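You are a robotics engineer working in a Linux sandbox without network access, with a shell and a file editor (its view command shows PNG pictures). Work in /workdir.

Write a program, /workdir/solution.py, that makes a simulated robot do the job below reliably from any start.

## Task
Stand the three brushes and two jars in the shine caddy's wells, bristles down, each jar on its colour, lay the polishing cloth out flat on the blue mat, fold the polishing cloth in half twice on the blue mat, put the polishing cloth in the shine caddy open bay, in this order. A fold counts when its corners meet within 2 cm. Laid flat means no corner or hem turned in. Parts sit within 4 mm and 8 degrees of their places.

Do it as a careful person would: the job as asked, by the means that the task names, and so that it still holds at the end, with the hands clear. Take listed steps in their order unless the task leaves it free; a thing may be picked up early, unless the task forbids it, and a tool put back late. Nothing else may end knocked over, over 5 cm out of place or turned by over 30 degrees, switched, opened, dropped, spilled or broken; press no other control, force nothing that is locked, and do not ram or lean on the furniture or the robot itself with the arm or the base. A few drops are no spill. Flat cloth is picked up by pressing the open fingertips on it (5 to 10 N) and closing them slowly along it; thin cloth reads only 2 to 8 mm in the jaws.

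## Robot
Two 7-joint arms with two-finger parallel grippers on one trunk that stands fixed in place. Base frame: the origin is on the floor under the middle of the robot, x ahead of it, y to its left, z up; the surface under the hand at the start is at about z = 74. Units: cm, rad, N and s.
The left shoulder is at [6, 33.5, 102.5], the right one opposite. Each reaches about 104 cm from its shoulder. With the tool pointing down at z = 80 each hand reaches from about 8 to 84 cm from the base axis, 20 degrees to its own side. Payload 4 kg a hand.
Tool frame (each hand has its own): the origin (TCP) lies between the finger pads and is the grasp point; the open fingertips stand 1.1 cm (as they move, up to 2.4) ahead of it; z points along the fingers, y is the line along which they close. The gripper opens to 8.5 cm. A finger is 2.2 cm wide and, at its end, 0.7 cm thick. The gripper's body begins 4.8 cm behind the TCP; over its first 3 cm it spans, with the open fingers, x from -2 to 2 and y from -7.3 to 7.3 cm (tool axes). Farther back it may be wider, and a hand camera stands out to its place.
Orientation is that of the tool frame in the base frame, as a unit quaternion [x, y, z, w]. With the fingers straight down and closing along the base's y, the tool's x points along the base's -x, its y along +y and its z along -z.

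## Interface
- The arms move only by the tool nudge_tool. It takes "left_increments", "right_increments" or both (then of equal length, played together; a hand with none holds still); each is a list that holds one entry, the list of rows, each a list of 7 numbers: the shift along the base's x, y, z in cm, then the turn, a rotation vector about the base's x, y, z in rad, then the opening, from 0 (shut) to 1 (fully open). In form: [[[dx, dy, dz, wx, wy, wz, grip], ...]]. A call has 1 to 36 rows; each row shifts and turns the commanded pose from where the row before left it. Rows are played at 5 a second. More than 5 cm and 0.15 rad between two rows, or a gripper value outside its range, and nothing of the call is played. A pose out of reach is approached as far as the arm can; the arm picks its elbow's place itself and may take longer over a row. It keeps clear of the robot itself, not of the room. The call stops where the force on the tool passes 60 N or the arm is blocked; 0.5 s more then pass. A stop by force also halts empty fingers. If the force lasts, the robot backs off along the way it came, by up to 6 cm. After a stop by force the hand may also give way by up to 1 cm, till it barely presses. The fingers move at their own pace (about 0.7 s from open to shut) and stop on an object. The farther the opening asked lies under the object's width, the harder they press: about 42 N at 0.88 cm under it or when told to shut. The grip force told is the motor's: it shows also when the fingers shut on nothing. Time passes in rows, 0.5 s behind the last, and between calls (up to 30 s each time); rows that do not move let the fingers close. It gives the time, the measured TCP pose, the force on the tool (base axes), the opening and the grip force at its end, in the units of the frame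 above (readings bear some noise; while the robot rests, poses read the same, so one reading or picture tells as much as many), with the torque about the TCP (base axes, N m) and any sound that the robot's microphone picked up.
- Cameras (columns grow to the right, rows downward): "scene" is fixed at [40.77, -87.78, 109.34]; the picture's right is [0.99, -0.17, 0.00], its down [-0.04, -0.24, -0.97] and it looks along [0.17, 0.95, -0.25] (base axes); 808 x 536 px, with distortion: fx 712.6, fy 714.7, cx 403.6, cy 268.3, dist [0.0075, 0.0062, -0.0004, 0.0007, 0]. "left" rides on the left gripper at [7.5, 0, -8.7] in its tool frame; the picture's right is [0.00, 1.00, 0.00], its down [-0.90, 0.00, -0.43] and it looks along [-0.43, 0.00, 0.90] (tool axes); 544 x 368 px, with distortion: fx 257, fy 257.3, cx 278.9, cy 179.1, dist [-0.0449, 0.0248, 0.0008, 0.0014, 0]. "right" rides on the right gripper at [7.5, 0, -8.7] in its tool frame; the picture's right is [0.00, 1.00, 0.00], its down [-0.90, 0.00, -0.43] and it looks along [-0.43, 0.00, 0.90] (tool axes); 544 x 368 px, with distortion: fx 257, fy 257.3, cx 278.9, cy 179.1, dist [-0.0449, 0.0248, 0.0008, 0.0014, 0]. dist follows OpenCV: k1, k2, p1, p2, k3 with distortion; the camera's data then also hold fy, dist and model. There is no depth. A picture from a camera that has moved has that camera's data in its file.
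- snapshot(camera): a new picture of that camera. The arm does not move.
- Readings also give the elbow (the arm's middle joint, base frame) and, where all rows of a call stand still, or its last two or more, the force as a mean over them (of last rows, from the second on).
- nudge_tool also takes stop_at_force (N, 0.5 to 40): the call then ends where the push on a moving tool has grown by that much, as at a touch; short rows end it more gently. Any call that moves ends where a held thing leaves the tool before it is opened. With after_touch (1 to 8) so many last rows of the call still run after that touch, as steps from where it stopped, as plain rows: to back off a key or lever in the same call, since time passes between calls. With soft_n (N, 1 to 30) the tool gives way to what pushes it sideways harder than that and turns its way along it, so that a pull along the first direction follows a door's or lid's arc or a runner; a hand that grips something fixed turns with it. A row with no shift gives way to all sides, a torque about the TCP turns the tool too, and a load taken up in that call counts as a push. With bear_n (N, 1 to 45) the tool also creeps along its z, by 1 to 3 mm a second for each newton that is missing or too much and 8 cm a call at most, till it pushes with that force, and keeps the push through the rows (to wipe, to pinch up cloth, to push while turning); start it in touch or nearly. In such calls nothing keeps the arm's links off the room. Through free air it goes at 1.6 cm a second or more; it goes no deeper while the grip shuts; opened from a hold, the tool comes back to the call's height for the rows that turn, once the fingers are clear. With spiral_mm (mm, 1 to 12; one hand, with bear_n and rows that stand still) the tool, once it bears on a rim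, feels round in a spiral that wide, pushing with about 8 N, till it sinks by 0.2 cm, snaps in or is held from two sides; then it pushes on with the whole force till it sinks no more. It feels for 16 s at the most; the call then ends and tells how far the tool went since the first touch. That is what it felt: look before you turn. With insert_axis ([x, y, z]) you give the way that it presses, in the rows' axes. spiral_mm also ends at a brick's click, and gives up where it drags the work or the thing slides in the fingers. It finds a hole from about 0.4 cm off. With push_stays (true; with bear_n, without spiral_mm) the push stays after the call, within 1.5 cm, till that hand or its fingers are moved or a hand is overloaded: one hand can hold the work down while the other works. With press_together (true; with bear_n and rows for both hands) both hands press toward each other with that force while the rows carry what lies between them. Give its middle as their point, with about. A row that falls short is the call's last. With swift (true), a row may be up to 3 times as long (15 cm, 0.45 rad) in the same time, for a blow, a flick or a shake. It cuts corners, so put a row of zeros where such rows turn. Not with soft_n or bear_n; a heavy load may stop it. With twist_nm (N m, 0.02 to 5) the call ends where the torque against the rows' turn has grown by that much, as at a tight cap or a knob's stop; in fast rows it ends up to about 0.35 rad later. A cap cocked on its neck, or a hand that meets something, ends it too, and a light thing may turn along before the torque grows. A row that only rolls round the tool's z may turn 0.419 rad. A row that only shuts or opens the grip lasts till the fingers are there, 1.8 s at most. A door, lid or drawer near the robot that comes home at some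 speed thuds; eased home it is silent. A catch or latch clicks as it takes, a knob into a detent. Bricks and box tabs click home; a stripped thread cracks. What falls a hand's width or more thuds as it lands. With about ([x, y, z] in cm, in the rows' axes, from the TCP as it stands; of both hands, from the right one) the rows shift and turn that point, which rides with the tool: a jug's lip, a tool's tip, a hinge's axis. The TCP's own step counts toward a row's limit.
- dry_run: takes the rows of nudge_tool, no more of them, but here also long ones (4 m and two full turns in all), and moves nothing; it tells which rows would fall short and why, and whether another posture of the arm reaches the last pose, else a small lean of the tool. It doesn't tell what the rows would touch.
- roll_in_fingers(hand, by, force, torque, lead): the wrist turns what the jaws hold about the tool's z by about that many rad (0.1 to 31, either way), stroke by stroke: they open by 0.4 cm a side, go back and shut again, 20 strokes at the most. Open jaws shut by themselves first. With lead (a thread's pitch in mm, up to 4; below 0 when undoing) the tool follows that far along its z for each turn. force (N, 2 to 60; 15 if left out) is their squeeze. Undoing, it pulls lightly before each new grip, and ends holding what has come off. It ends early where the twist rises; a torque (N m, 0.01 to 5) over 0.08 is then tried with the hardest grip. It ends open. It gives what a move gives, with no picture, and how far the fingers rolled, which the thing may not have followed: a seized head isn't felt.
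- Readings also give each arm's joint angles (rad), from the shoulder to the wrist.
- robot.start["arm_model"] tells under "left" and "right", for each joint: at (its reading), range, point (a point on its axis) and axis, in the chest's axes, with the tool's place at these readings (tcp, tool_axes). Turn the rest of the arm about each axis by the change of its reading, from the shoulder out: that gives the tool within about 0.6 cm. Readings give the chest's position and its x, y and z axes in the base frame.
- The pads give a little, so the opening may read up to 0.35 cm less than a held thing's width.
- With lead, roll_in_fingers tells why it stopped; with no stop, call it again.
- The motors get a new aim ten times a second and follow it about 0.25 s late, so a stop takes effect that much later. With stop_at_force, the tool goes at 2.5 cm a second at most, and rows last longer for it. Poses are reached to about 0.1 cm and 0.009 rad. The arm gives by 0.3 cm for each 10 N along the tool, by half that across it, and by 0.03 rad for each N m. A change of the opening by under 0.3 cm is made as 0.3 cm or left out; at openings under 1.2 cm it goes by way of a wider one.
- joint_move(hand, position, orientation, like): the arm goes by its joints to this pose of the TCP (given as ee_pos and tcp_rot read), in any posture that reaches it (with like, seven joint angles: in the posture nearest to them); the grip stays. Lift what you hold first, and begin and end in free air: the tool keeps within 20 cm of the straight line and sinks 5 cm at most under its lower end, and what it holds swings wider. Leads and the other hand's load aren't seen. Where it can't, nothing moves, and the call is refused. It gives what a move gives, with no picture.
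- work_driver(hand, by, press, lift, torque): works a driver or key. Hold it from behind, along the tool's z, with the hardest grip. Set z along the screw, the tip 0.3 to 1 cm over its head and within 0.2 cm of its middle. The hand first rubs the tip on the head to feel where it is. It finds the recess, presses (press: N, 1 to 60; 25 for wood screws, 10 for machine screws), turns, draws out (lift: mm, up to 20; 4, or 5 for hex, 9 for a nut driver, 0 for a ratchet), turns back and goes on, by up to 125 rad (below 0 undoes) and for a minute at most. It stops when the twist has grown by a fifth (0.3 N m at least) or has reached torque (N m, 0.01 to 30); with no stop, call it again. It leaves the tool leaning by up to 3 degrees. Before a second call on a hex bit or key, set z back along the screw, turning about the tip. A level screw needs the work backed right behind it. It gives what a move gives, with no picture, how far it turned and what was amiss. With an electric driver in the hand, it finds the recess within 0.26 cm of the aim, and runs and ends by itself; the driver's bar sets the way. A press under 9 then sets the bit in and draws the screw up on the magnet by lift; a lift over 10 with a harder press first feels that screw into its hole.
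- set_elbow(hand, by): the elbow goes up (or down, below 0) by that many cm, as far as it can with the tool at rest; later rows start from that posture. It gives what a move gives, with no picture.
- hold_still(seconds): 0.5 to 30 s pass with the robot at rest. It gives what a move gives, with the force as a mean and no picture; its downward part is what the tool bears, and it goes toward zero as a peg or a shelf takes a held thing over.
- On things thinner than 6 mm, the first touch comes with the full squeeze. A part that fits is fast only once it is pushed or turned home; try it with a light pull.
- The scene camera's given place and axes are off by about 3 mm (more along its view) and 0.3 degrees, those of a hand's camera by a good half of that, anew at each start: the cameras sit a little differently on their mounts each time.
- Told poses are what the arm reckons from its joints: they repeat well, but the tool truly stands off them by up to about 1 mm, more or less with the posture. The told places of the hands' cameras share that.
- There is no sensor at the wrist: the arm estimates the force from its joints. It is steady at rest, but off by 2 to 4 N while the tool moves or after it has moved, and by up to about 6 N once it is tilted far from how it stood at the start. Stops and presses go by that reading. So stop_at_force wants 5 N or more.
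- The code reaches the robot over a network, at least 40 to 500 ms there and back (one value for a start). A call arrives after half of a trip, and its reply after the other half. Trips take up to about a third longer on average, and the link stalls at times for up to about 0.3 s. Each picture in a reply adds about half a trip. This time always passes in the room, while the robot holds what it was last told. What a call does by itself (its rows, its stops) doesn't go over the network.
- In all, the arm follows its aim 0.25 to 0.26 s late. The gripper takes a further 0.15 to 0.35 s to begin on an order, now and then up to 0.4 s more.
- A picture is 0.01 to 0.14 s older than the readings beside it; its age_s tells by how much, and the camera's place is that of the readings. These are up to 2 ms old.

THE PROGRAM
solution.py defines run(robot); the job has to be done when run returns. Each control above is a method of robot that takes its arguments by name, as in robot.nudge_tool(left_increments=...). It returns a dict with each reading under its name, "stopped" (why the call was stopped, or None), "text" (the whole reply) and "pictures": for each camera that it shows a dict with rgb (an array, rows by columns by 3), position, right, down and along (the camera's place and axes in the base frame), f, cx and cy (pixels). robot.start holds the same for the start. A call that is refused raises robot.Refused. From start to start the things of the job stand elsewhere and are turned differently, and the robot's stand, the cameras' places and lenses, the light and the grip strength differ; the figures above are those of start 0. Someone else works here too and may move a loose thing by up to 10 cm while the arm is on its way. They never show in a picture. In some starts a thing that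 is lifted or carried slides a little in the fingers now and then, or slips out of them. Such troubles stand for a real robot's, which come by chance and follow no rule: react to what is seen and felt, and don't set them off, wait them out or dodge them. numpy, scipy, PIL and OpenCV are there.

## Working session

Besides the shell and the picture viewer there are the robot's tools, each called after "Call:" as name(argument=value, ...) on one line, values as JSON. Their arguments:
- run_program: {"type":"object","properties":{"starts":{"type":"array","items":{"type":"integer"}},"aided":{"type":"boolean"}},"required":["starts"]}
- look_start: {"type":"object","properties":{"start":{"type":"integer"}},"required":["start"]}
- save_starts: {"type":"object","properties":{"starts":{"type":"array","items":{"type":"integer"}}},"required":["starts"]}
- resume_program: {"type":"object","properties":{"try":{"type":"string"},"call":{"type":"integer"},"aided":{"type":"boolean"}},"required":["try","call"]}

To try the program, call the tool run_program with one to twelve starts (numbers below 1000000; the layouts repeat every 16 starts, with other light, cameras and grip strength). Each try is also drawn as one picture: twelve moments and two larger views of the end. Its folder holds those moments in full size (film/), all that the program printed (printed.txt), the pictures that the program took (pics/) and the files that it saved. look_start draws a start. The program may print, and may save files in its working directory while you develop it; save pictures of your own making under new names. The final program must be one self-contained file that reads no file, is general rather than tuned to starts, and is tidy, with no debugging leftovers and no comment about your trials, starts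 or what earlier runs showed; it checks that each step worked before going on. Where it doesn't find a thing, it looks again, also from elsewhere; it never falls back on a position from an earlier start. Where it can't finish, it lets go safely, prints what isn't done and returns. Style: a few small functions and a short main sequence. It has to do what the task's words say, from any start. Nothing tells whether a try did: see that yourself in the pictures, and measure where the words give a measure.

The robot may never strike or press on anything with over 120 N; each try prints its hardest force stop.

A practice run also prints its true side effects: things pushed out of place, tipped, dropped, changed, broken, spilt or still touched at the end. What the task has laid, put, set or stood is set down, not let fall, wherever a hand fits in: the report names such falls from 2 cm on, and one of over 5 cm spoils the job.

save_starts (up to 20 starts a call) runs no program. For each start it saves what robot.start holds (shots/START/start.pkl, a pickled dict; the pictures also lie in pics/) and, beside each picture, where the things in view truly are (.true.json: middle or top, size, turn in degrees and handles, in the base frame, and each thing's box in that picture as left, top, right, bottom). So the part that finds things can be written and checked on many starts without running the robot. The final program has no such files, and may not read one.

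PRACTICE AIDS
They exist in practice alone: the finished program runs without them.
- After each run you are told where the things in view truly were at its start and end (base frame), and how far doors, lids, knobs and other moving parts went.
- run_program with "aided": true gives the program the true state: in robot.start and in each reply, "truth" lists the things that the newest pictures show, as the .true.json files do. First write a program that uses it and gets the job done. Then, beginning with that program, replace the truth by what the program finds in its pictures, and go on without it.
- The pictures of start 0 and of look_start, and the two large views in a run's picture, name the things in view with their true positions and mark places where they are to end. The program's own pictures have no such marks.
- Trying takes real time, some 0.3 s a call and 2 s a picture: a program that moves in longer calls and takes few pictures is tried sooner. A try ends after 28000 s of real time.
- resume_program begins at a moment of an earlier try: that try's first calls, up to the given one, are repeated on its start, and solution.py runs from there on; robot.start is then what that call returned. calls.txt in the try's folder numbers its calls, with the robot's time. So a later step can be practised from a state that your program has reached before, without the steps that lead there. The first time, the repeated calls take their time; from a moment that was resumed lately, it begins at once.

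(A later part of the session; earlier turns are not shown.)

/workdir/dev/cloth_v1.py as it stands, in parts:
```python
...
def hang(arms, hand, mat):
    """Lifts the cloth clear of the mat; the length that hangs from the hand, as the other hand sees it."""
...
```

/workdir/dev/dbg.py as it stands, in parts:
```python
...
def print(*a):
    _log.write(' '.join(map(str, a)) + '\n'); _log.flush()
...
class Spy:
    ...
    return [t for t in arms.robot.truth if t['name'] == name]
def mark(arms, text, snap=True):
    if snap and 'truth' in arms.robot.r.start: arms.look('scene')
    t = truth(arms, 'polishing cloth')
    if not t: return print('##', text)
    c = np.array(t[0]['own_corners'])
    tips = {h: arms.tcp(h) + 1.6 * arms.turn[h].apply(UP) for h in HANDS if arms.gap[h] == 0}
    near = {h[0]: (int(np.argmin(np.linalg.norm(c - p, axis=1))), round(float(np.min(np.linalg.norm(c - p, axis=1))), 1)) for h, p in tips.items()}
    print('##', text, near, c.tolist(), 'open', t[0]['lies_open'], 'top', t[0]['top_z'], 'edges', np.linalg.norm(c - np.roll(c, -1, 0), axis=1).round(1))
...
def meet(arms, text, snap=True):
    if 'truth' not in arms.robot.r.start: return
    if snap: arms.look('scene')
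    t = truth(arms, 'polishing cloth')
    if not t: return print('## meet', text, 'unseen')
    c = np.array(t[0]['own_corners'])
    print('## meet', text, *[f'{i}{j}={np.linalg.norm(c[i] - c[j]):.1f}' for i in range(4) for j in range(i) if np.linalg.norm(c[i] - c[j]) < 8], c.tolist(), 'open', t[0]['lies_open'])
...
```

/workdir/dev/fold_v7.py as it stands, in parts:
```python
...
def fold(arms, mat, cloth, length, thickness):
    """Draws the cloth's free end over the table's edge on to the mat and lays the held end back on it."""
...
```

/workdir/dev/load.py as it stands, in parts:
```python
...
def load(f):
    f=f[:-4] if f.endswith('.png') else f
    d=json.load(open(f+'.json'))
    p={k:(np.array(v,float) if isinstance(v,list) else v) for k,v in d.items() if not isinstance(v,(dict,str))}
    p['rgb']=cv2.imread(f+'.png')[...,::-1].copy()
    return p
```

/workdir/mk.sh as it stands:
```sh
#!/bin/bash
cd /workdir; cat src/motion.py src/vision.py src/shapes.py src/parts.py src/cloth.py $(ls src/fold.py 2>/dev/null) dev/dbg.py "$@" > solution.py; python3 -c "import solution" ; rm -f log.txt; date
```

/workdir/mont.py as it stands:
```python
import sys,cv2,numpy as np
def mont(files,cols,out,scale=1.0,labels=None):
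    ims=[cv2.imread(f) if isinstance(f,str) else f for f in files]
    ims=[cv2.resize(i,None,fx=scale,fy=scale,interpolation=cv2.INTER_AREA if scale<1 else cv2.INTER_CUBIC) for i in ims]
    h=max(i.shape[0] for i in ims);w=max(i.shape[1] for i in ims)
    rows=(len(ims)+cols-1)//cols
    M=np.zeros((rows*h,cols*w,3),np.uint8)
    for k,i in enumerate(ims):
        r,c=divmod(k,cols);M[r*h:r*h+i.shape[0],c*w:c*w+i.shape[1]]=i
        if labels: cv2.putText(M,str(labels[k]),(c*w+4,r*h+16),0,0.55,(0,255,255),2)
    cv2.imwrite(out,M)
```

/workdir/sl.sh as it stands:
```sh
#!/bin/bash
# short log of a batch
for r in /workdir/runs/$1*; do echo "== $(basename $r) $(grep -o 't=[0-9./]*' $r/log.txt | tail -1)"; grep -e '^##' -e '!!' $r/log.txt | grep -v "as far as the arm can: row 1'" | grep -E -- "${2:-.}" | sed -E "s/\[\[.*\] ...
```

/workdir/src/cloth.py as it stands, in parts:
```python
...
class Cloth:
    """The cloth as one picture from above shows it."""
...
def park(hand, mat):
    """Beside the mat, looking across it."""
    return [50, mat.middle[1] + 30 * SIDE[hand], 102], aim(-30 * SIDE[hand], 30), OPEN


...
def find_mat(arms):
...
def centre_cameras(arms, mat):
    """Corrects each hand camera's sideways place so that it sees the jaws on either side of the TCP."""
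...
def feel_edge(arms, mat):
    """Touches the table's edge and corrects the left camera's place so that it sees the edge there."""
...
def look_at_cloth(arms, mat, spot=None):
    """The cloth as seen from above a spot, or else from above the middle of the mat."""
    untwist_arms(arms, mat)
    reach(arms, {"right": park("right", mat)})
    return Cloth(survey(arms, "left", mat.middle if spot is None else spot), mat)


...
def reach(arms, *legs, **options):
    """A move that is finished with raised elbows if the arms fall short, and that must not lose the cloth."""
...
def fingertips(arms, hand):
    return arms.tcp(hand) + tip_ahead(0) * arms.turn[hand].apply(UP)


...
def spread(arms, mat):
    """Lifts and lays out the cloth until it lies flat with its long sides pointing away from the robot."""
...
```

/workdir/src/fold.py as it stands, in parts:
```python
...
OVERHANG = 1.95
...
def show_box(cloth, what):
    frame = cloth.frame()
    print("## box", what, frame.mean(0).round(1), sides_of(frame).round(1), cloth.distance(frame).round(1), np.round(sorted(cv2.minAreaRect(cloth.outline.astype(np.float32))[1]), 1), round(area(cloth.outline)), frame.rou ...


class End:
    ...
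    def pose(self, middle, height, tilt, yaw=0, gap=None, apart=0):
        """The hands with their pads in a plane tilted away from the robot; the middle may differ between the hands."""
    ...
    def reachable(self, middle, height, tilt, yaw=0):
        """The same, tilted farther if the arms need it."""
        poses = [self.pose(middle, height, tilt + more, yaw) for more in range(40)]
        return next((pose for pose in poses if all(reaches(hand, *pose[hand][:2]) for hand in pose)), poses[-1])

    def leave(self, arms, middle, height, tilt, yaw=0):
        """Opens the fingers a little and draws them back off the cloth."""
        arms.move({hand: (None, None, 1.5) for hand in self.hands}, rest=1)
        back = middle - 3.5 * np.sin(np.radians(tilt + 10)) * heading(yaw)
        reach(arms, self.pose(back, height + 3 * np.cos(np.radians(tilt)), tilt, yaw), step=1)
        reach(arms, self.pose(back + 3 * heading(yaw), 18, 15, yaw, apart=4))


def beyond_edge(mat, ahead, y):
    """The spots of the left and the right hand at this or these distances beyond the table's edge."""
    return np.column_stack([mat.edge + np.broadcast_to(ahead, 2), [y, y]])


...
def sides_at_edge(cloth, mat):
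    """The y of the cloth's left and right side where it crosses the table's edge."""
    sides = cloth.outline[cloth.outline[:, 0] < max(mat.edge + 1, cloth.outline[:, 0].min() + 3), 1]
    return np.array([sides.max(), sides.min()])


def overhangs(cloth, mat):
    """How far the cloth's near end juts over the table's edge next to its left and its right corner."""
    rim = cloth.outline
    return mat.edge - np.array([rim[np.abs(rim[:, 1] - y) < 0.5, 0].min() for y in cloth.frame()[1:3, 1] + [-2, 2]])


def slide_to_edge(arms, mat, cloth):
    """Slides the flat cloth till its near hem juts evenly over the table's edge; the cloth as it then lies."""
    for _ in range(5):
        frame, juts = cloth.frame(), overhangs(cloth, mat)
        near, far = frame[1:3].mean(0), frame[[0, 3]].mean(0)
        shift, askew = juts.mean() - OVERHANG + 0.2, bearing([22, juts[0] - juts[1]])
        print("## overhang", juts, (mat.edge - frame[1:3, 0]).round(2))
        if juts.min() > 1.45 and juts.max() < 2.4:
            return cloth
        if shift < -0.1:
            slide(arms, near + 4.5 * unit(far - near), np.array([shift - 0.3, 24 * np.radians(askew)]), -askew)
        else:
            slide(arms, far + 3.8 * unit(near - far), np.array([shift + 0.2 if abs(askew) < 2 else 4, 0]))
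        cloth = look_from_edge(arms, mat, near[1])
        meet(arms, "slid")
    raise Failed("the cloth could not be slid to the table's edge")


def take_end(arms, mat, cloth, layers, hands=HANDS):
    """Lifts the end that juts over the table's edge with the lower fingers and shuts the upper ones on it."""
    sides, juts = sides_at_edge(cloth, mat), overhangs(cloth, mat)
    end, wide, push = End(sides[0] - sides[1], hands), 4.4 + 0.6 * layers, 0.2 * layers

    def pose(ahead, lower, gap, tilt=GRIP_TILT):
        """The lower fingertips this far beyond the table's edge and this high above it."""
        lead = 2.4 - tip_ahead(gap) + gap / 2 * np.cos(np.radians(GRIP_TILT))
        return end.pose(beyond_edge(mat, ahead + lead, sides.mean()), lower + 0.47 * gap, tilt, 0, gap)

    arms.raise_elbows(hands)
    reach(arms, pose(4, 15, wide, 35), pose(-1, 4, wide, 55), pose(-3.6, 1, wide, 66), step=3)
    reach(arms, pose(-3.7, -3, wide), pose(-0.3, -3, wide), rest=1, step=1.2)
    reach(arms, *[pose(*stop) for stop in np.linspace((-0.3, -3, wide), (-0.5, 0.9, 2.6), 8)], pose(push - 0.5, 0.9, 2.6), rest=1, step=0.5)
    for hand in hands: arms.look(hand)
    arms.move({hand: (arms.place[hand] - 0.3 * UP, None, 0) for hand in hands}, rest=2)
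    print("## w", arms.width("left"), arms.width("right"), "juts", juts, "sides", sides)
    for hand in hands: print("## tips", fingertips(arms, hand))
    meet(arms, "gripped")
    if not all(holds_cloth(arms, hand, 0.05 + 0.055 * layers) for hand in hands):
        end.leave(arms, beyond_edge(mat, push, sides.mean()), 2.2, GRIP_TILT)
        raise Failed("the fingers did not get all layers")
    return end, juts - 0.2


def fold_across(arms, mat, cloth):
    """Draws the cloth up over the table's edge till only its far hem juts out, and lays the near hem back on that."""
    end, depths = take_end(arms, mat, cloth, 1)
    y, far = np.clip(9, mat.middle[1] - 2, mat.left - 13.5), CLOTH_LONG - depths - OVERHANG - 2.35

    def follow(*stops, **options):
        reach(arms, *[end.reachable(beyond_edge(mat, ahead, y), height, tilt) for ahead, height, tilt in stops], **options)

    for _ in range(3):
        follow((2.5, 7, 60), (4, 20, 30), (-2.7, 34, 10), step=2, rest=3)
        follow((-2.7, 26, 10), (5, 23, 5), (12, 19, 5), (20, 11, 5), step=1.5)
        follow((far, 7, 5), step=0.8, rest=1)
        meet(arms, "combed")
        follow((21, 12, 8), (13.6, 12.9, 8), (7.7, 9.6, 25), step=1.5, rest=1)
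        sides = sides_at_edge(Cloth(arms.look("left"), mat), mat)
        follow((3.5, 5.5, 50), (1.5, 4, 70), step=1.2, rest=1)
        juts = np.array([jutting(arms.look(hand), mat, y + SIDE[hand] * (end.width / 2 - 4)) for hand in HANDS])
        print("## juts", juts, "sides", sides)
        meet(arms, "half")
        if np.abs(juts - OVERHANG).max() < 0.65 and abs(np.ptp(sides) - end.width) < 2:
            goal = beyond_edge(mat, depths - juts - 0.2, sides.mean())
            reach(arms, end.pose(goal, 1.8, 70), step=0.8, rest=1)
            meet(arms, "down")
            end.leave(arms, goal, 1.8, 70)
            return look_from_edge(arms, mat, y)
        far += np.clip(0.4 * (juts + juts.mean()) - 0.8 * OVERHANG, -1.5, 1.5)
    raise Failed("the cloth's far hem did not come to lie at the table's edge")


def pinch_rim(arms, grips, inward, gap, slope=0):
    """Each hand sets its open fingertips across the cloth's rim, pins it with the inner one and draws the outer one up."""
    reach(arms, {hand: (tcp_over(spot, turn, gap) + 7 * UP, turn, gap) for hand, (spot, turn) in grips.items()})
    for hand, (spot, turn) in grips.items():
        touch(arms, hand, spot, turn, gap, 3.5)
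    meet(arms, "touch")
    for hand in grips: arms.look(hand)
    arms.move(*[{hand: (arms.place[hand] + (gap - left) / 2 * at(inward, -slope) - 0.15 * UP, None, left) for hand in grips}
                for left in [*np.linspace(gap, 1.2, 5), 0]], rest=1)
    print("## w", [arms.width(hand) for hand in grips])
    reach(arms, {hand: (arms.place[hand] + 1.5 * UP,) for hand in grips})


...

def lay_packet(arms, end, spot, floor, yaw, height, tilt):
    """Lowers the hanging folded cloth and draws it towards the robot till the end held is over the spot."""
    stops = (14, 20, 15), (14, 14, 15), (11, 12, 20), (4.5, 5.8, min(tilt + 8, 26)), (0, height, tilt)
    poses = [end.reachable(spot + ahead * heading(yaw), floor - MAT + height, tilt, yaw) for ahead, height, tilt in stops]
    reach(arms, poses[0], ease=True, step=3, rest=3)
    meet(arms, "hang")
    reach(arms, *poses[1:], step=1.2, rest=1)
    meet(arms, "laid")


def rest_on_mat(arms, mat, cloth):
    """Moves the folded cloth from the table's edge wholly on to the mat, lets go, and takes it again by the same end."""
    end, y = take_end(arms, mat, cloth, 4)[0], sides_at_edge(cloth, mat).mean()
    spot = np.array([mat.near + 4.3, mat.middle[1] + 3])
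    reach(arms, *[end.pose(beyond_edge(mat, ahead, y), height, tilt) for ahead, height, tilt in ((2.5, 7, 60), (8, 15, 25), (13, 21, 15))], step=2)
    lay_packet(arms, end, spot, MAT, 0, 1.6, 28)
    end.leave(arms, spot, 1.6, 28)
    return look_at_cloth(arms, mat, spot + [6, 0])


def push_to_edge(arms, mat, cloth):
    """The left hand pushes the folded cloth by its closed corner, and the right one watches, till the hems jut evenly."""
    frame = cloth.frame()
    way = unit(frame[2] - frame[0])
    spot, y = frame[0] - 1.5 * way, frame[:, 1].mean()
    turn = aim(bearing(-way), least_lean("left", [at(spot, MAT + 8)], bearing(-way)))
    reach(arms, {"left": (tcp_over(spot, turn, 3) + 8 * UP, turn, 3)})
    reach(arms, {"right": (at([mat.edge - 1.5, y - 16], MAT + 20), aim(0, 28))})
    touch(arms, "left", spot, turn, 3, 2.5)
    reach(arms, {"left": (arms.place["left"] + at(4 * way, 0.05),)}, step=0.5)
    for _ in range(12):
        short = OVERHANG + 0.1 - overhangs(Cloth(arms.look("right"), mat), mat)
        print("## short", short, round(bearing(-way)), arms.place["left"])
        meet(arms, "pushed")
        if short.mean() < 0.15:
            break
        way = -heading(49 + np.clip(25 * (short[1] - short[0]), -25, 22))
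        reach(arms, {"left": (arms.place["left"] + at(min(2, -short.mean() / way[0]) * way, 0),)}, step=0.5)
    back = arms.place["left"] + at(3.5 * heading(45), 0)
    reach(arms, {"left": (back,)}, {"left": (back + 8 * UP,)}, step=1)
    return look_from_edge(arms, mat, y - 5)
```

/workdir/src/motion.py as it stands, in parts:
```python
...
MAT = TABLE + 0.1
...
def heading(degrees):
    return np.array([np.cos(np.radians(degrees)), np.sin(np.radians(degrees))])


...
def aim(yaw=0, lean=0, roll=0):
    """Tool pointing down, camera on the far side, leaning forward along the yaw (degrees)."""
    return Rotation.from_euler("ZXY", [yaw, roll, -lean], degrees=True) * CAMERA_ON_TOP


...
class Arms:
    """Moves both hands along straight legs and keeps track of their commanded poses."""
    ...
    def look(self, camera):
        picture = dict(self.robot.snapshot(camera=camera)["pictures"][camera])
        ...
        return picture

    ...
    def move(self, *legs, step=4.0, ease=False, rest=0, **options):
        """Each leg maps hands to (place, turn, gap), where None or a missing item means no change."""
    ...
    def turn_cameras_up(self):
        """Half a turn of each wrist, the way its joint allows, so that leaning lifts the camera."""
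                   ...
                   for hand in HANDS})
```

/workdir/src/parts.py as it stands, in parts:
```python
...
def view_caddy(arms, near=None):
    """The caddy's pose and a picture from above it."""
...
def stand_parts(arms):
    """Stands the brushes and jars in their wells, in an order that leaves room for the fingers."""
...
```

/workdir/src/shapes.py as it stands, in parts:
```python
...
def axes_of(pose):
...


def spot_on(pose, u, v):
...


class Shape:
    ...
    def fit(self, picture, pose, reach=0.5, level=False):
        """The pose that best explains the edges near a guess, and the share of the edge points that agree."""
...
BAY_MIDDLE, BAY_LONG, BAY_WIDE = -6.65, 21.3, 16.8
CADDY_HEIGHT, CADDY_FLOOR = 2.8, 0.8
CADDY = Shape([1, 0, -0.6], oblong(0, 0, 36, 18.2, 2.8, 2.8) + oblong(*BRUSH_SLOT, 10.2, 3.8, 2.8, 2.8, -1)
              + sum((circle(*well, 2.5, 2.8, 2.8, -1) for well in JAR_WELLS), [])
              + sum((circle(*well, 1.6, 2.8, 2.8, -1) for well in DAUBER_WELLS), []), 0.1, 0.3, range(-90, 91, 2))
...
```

View /workdir/v/a.png

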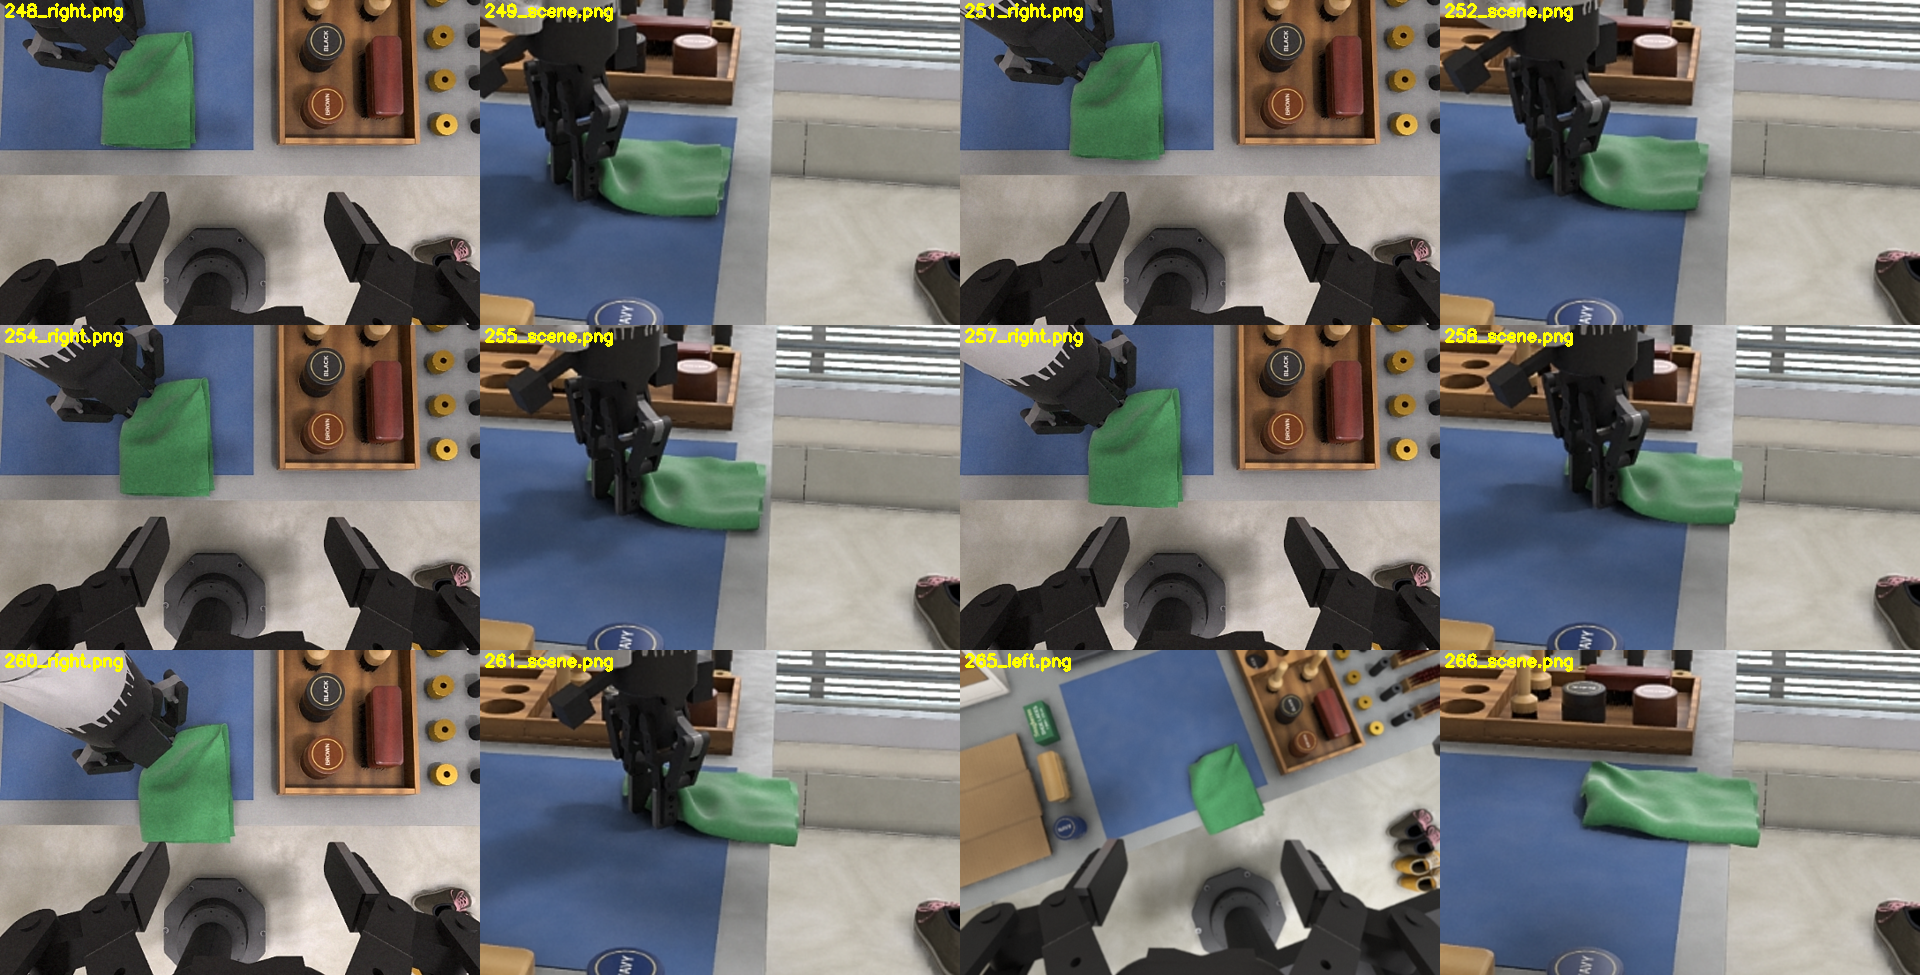

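```bash
cd /workdir; python3 - <<'E'
s=open('src/fold.py').read()
s=s.replace("spot = np.array([mat.near + 4.3, mat.middle[1] + 3])","spot = np.array([mat.near + 4.3, max(mat.middle[1] + 2, 11)])")
s=s.replace("short = OVERHANG + 0.1 - overhangs(","short = OVERHANG + 0.45 - overhangs(")
s=s.replace("way = -heading(49 + np.clip(25 * (short[1] - short[0]), -25, 22))","way = -heading(46 + np.clip(20 * (short[1] - short[0]), -25, 22))")
s=s.replace('''        meet(arms, "pushed")\n''','')
s=s.replace("stops = (14, 20, 15), (14, 14, 15), (11, 12, 20)","stops = (13, 20, 15), (13, 14, 15), (10.8, 12, 20)")
i=s.index('def rest_on_mat'); j=s.index('def push_to_edge')
s=s[:i]+'''def lift_packet(arms, mat, cloth):
    """Takes the folded cloth by the end that juts over the table's edge and lets it hang."""
    end, y = take_end(arms, mat, cloth, 4)[0], sides_at_edge(cloth, mat).mean()
    reach(arms, *[end.pose(beyond_edge(mat, ahead, y), height, tilt) for ahead, height, tilt in ((2.5, 7, 60), (8, 15, 25), (13, 21, 15))], step=2)
    return end


def rest_on_mat(arms, mat, cloth):
    """Moves the folded cloth from the table's edge wholly on to the mat and lets go of it."""
    spot = np.array([mat.near + 4.3, max(mat.middle[1] + 2, 11)])
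    lay_packet(arms, lift_packet(arms, mat, cloth), spot, MAT, 0, 1.6)
    return look_at_cloth(arms, mat, spot + [6, 0])


'''+s[j:]
s=s.replace('''def lay_packet(arms, end, spot, floor, yaw, height, tilt):
    """Lowers the hanging folded cloth and draws it towards the robot till the end held is over the spot."""''','''def lay_packet(arms, end, spot, floor, yaw, height):
    """Lowers the hanging folded cloth, draws it towards the robot till the end held is over the spot, and lets go."""''')
s=s.replace("(4.5, 5.8, min(tilt + 8, 26)), (0, height, tilt)","(4.5, 5.8, 26), (0, height, 28)")
s=s.replace('''    meet(arms, "laid")\n''','''    meet(arms, "laid")\n    end.leave(arms, spot, floor - MAT + height, 28, yaw)\n''')
s+='''

def put_in_bay(arms, mat, cloth, caddy):
    """Lays the folded cloth in the caddy's open bay; the caddy's pose."""
    caddy = view_caddy(arms, caddy)[0]
    end = lift_packet(arms, mat, cloth)
    reach(arms, end.reachable(spot_on(caddy, BAY_MIDDLE + 8, 0), 22, 15, caddy[3]), ease=True, step=3, rest=1)
    seen, agreement = CADDY.fit(arms.look("right"), caddy, 0.6)
    print("## caddy again", seen - caddy, agreement)
    lay_packet(arms, end, spot_on(caddy, BAY_MIDDLE - 4.8, 0), caddy[2] + CADDY_FLOOR, caddy[3], 2.2)
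    reach(arms, {"left": park("left", mat)})
    caddy, picture = view_caddy(arms, caddy)
    cloth = Cloth(picture, mat, caddy[2] + CADDY_FLOOR + 0.5)
    inside = (cloth.outline - spot_on(caddy, BAY_MIDDLE, 0)) @ axes_of(caddy).T
    print("## in bay", inside.min(0), inside.max(0))
    meet(arms, "bay"); show_box(cloth, "bay")
    return caddy
'''
# thin out the debugging pictures
s=s.replace('''    for hand in hands: arms.look(hand)\n''','').replace('''    for hand in hands: print("## tips", fingertips(arms, hand))\n''','')
s=s.replace('''    meet(arms, "touch")\n    for hand in grips: arms.look(hand)\n''','').replace('''        meet(arms, "slid")\n''','').replace('''        meet(arms, "combed")\n''','')
open('src/fold.py','w').write(s)
E
cat > dev/w1.py <<'E'

def run(robot):
    arms = Arms(Spy(robot))
    arms.turn_cameras_up()
    arms.move({'right': ([50, -38, 102], aim(30, 30))})
    mat = find_mat(arms)
    centre_cameras(arms, mat)
    feel_edge(arms, mat)
    print('## mat', mat.middle, mat.left, mat.near, mat.edge, arms.camera_shift)
    reach(arms, {'left': park('left', mat)})
    try:
        caddy = stand_parts(arms)
        print('## STEP parts done')
    except Failed as trouble:
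        print('## FAILED', trouble)
        caddy = view_caddy(arms)[0]
    try:
        cloth = spread(arms, mat)
        cloth = slide_to_edge(arms, mat, cloth)
        for name, step in (('f1', fold_across), ('f2', fold_sideways), ('rest', rest_on_mat), ('edge', push_to_edge)):
            cloth = step(arms, mat, cloth)
            print('## STEP', name); meet(arms, name); show_box(cloth, name)
        put_in_bay(arms, mat, cloth, caddy)
        print('## STEP done')
    except Failed as trouble:
        print('## FAILED', trouble)
        meet(arms, 'failed')
E
sed -i 's/^def mark(arms, text, snap=True):/def mark(arms, text, snap=True):\n    if text != "look": return print("##", text)/' dev/dbg.py
./mk.sh dev/w1.py; grep -n "def lay_packet" -A12 src/fold.py
```

```text
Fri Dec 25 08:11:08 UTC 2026
193:def lay_packet(arms, end, spot, floor, yaw, height):
194-    """Lowers the hanging folded cloth, draws it towards the robot till the end held is over the spot, and lets go."""
195-    stops = (13, 20, 15), (13, 14, 15), (10.8, 12, 20), (4.5, 5.8, 26), (0, height, 28)
196-    poses = [end.reachable(spot + ahead * heading(yaw), floor - MAT + height, tilt, yaw) for ahead, height, tilt in stops]
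197-    reach(arms, poses[0], ease=True, step=3, rest=3)
198-    meet(arms, "hang")
199-    reach(arms, *poses[1:], step=1.2, rest=1)
200-    meet(arms, "laid")
201-    end.leave(arms, spot, floor - MAT + height, 28, yaw)
202-
203-
204-def lift_packet(arms, mat, cloth):
205-    """Takes the folded cloth by the end that juts over the table's edge and lets it hang."""
```

```bash
cd /workdir; python3 - <<'E'
import json
d=json.load(open('dev/tipped.json'))
for c in d: print(str(c)[:420])
E
ls -t dev/*.py | head -60 | tr '\n' ' '; grep -l tipped.json dev/*.py; cat dev/mont.py; ls runs | sed 's/_start.*//' | uniq -c | awk '$1>2' | tr '\n' ' '
```

```text
['/workdir/runs/035_start11/pics/161_right.png', '/workdir/runs/035_start11/pics/159_right.png', [71.18, -27.32, 73.95, -0.18]]
['/workdir/runs/035_start11/pics/174_right.png', '/workdir/runs/035_start11/pics/172_right.png', [71.16, -27.31, 73.95, -0.21]]
['/workdir/runs/035_start11/pics/189_right.png', '/workdir/runs/035_start11/pics/185_right.png', [71.35, -26.97, 73.94, 0.76]]
['/workdir/runs/035_start11/pics/207_right.png', '/workdir/runs/035_start11/pics/203_right.png', [71.37, -26.96, 73.97, 0.83]]
['/workdir/runs/035_start11/pics/229_right.png', '/workdir/runs/035_start11/pics/225_right.png', [71.36, -26.97, 73.98, 0.78]]
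['/workdir/runs/035_start11/pics/281_right.png', '/workdir/runs/035_start11/pics/272_right.png', [71.39, -26.96, 73.95, 0.84]]
['/workdir/runs/035_start12/pics/156_right.png', '/workdir/runs/035_start12/pics/153_right.png', [71.16, -22.39, 74.04, 0.02]]
['/workdir/runs/035_start12/pics/201_right.png', '/workdir/runs/035_start12/pics/198_right.png', [71.15, -22.37, 74.05, 0.14]]
['/workdir/runs/035_start13/pics/147_right.png', '/workdir/runs/035_start13/pics/145_right.png', [71.36, -22.19, 73.99, 0.13]]
['/workdir/runs/035_start13/pics/199_right.png', '/workdir/runs/035_start13/pics/197_right.png', [71.38, -22.16, 74.03, 0.16]]
['/workdir/runs/035_start4/pics/159_right.png', '/workdir/runs/035_start4/pics/157_right.png', [71.32, -17.26, 73.92, -0.22]]
dev/dbg.py dev/w1.py dev/e49.py dev/e51.py dev/e50.py dev/fold_v9.py dev/e48.py dev/e47.py dev/e46.py dev/e45.py dev/e44.py dev/e43.py dev/fold_v8.py dev/e42.py dev/e41.py dev/e40.py dev/cloth_v10.py dev/fold_v7.py dev/an3.py dev/e39.py dev/e38.py dev/e37.py dev/e36.py dev/e35.py dev/fold_v6.py dev/fold_v5.py dev/e34.py dev/e33.py dev/e32.py dev/e31.py dev/e30.py dev/fold_v4.py dev/cloth_v9.py dev/t_edge.py dev/u5.py dev/e29.py dev/cloth_v8.py dev/fold_v3.py dev/cn.py dev/e28.py dev/u4.py dev/cloth_v7.py dev/an2.py dev/an1.py dev/e27.py dev/m.py dev/fold_v2.py dev/lk2.py dev/u3.py dev/e26.py dev/t_hem.py dev/pm.py dev/cloth_v6.py dev/fold_v1.py dev/e25.py dev/e24.py dev/e23.py dev/t_v.py dev/t_flat.py dev/u2.py       6 008       6 009       6 010       8 031       8 033       4 035       6 046       6 047       7 048      10 054      12 061      12 063      12 066 cat: dev/mont.py: No such file or directory
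```

```bash
cd /workdir; cat mont.py; ./sl.sh 035 'trouble|tipped|!!' 1500 | sed -E "s/\[\{name.{0,400}\}\]//g"; cat runs/035_start11/pics/161_right.json | head -c 900; ls runs/035_start11/pics | grep 161; python3 - <<'E'
import json,cv2
from mont import *
d=json.load(open('dev/tipped.json'))
ims=[cv2.imread(c[0]) for c in d]+[cv2.imread(d[0][1])]
mont(ims,3,'v/a.png',1.0,[c[0][18:] for c in d]+['far'])
E
```

```text
import sys,cv2,numpy as np
def mont(files,cols,out,scale=1.0,labels=None):
    ims=[cv2.imread(f) if isinstance(f,str) else f for f in files]
    ims=[cv2.resize(i,None,fx=scale,fy=scale,interpolation=cv2.INTER_AREA if scale<1 else cv2.INTER_CUBIC) for i in ims]
    h=max(i.shape[0] for i in ims);w=max(i.shape[1] for i in ims)
    rows=(len(ims)+cols-1)//cols
    M=np.zeros((rows*h,cols*w,3),np.uint8)
    for k,i in enumerate(ims):
        r,c=divmod(k,cols);M[r*h:r*h+i.shape[0],c*w:c*w+i.shape[1]]=i
        if labels: cv2.putText(M,str(labels[k]),(c*w+4,r*h+16),0,0.55,(0,255,255),2)
    cv2.imwrite(out,M)
== 035_start11 t=456.2/579
trouble dropped; !! [the right tool went since the first touch: [-0.08, -0.19, ;trouble dropped;tipped 0.6666666666666666 [ 69.12 -22.85 74.33 -59.14] 90 2.4000000000000004 [];tipped 0.6833333333333333 [ 72.58 -28.13 74.54 -168.33] 90 2.4000000000000004 [];tipped 0.5 [ 72.58 -33.34 72.11 -89.12] 90 2.4000000000000004 [];trouble the fingers met something on their way to the jar;tipped 0.48333333333333334 [ 72.7 -33.31 72.5 -89.23] 90 2.4000000000000004 [];trouble the jar is not to be made out;tipped 0.55 [ 60.24 -27.65 71.99 0.27] 90 2.4000000000000004 [];trouble the fingers met something on their way to the jar;tipped 0.4745762711864407 [ 60.16 -27.03 72.7 -82.91] 40 3.1513835937975485 [];trouble the jar is not to be made out;tipped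 0.5166666666666667 [ 61.3 -26.57 74.99 -93.29] 90 2.4000000000000004 [];tipped 0.55 [ 61.8 -27.15 74.45 0.55] 90 2.4000000000000004 [];tipped 0.5652173913043478 [ 76.92 -21.21 69.26 0. ] 180 2.1000000000000005 [];trouble the fingers met something on their way to the jar;tipped 0.5 [ 72.64 -33.3 72.39 -89.65] 90 2.4000000000000004 [];trouble the fingers met something on their way to the jar;tipped 0.7666666666666667 [ 62.38 -27.37 74.53 -178.93] 90 2.4000000000000004 []; !! [stopped in row 6 (right hand: the held thing left the too;trouble the jar slipped out of the fingers;

== 035_start12 t=441.0/526
trouble dropped; !! [the right tool went since the first touch: [-0.24, 0.11, -;trouble dropped;tipped 0.9642857142857143 [ 68.75 -24.75 74.07 173.24] 98 1.2082943059041575 ;trouble the fingers met something on their way to the dauber brush;tipped 0.9464285714285714 [ 68.75 -24.78 74.06 173.42] 98 1.2082943059041575 ;trouble the fingers met something on their way to the dauber brush;tipped 0.9642857142857143 [ 68.74 -24.77 74.08 173.27] 98 1.2082943059041575 ;tipped 0.9107142857142857 [ 67.98 -17.07 75.08 107.23] 98 1.2082943059041575 [{name: dauber brush, centre: [68.0, -17.6, 76.2], size: [3.0, 3.0, 7.8], yaw: 17.0, tilt: 92, foot_top_z: [74.4, 78.1]}, {name: dauber brush, centre: [85.6, -22.5, 78.7], size: [3.0, 3.0, 7.8], yaw: 178.0, tilt: 0, foot_top_z: [7

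== 035_start13 t=428.1/501
trouble dropped;tipped 0.6578947368421053 [ 61.01 -35.3 71.66 132.24] 25 3.5114546164524127 ;tipped 0.5789473684210527 [ 77.66 -23.75 77.14 -109.26] 25 3.5114546164524127 ;trouble the fingers met something on their way to the dauber brush;tipped 0.9 [ 76.37 -24.13 76.5 -144.33] 50 3.189917325433229 ;trouble dropped;tipped 0.7105263157894737 [ 80.08 -21.52 76.07 30.22] 25 3.5114546164524127 ;trouble the fingers met something on their way to the dauber brush;tipped 0.7105263157894737 [ 80.05 -21.51 75.8 30.85] 25 3.51145461

== 035_start4 t=410.4/475
trouble dropped; !! [stopped in row 4 (right hand: the held thing left the too;trouble the dauber brush slipped out of the fingers;trouble dropped;tipped 0.9285714285714286 [ 66.93 -17.5 73.95 -180.09] 98 1.2082943059041575 ; !! [right hand out of reach: joint 6 at its end (1 is at the s;trouble dropped;tipped 0.875 [ 75.72 -20.12 74.69 -17.18] 75 2.270639207634106 ;trouble the fingers met something on their way to the dauber brush;tipped 0.8928571428571429 [ 75.71 -20.14 74.7 -17.4 ] 75 2.270639207634106 ;trouble the fingers met something on their way to the dauber brush;tipped 0.875 [ 75.72 -20.16 74.71 -17.36] 75 2.270639207634106 [{name: dauber brush, centre: [74.9, -19.9, 77.5], size: [3.0, 3.0, 7.8], yaw: -94.0, tilt: 70, foot_top_z: [74.3, 80.8]}, {name:

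{"position": [73.18, -28.16, 100.62], "right": [-0.0018, -1.0, 0.0014], "down": [-1.0, 0.0018, 0.0058], "along": [-0.0058, -0.0014, -1.0], "f": 257.0, "cx": 278.9, "cy": 179.1, "fy": 257.3, "dist": [-0.0449, 0.0248, 0.0008, 0.0014, 0], "model": "radial", "age_s": 0.034}161_right.json
161_right.png
```

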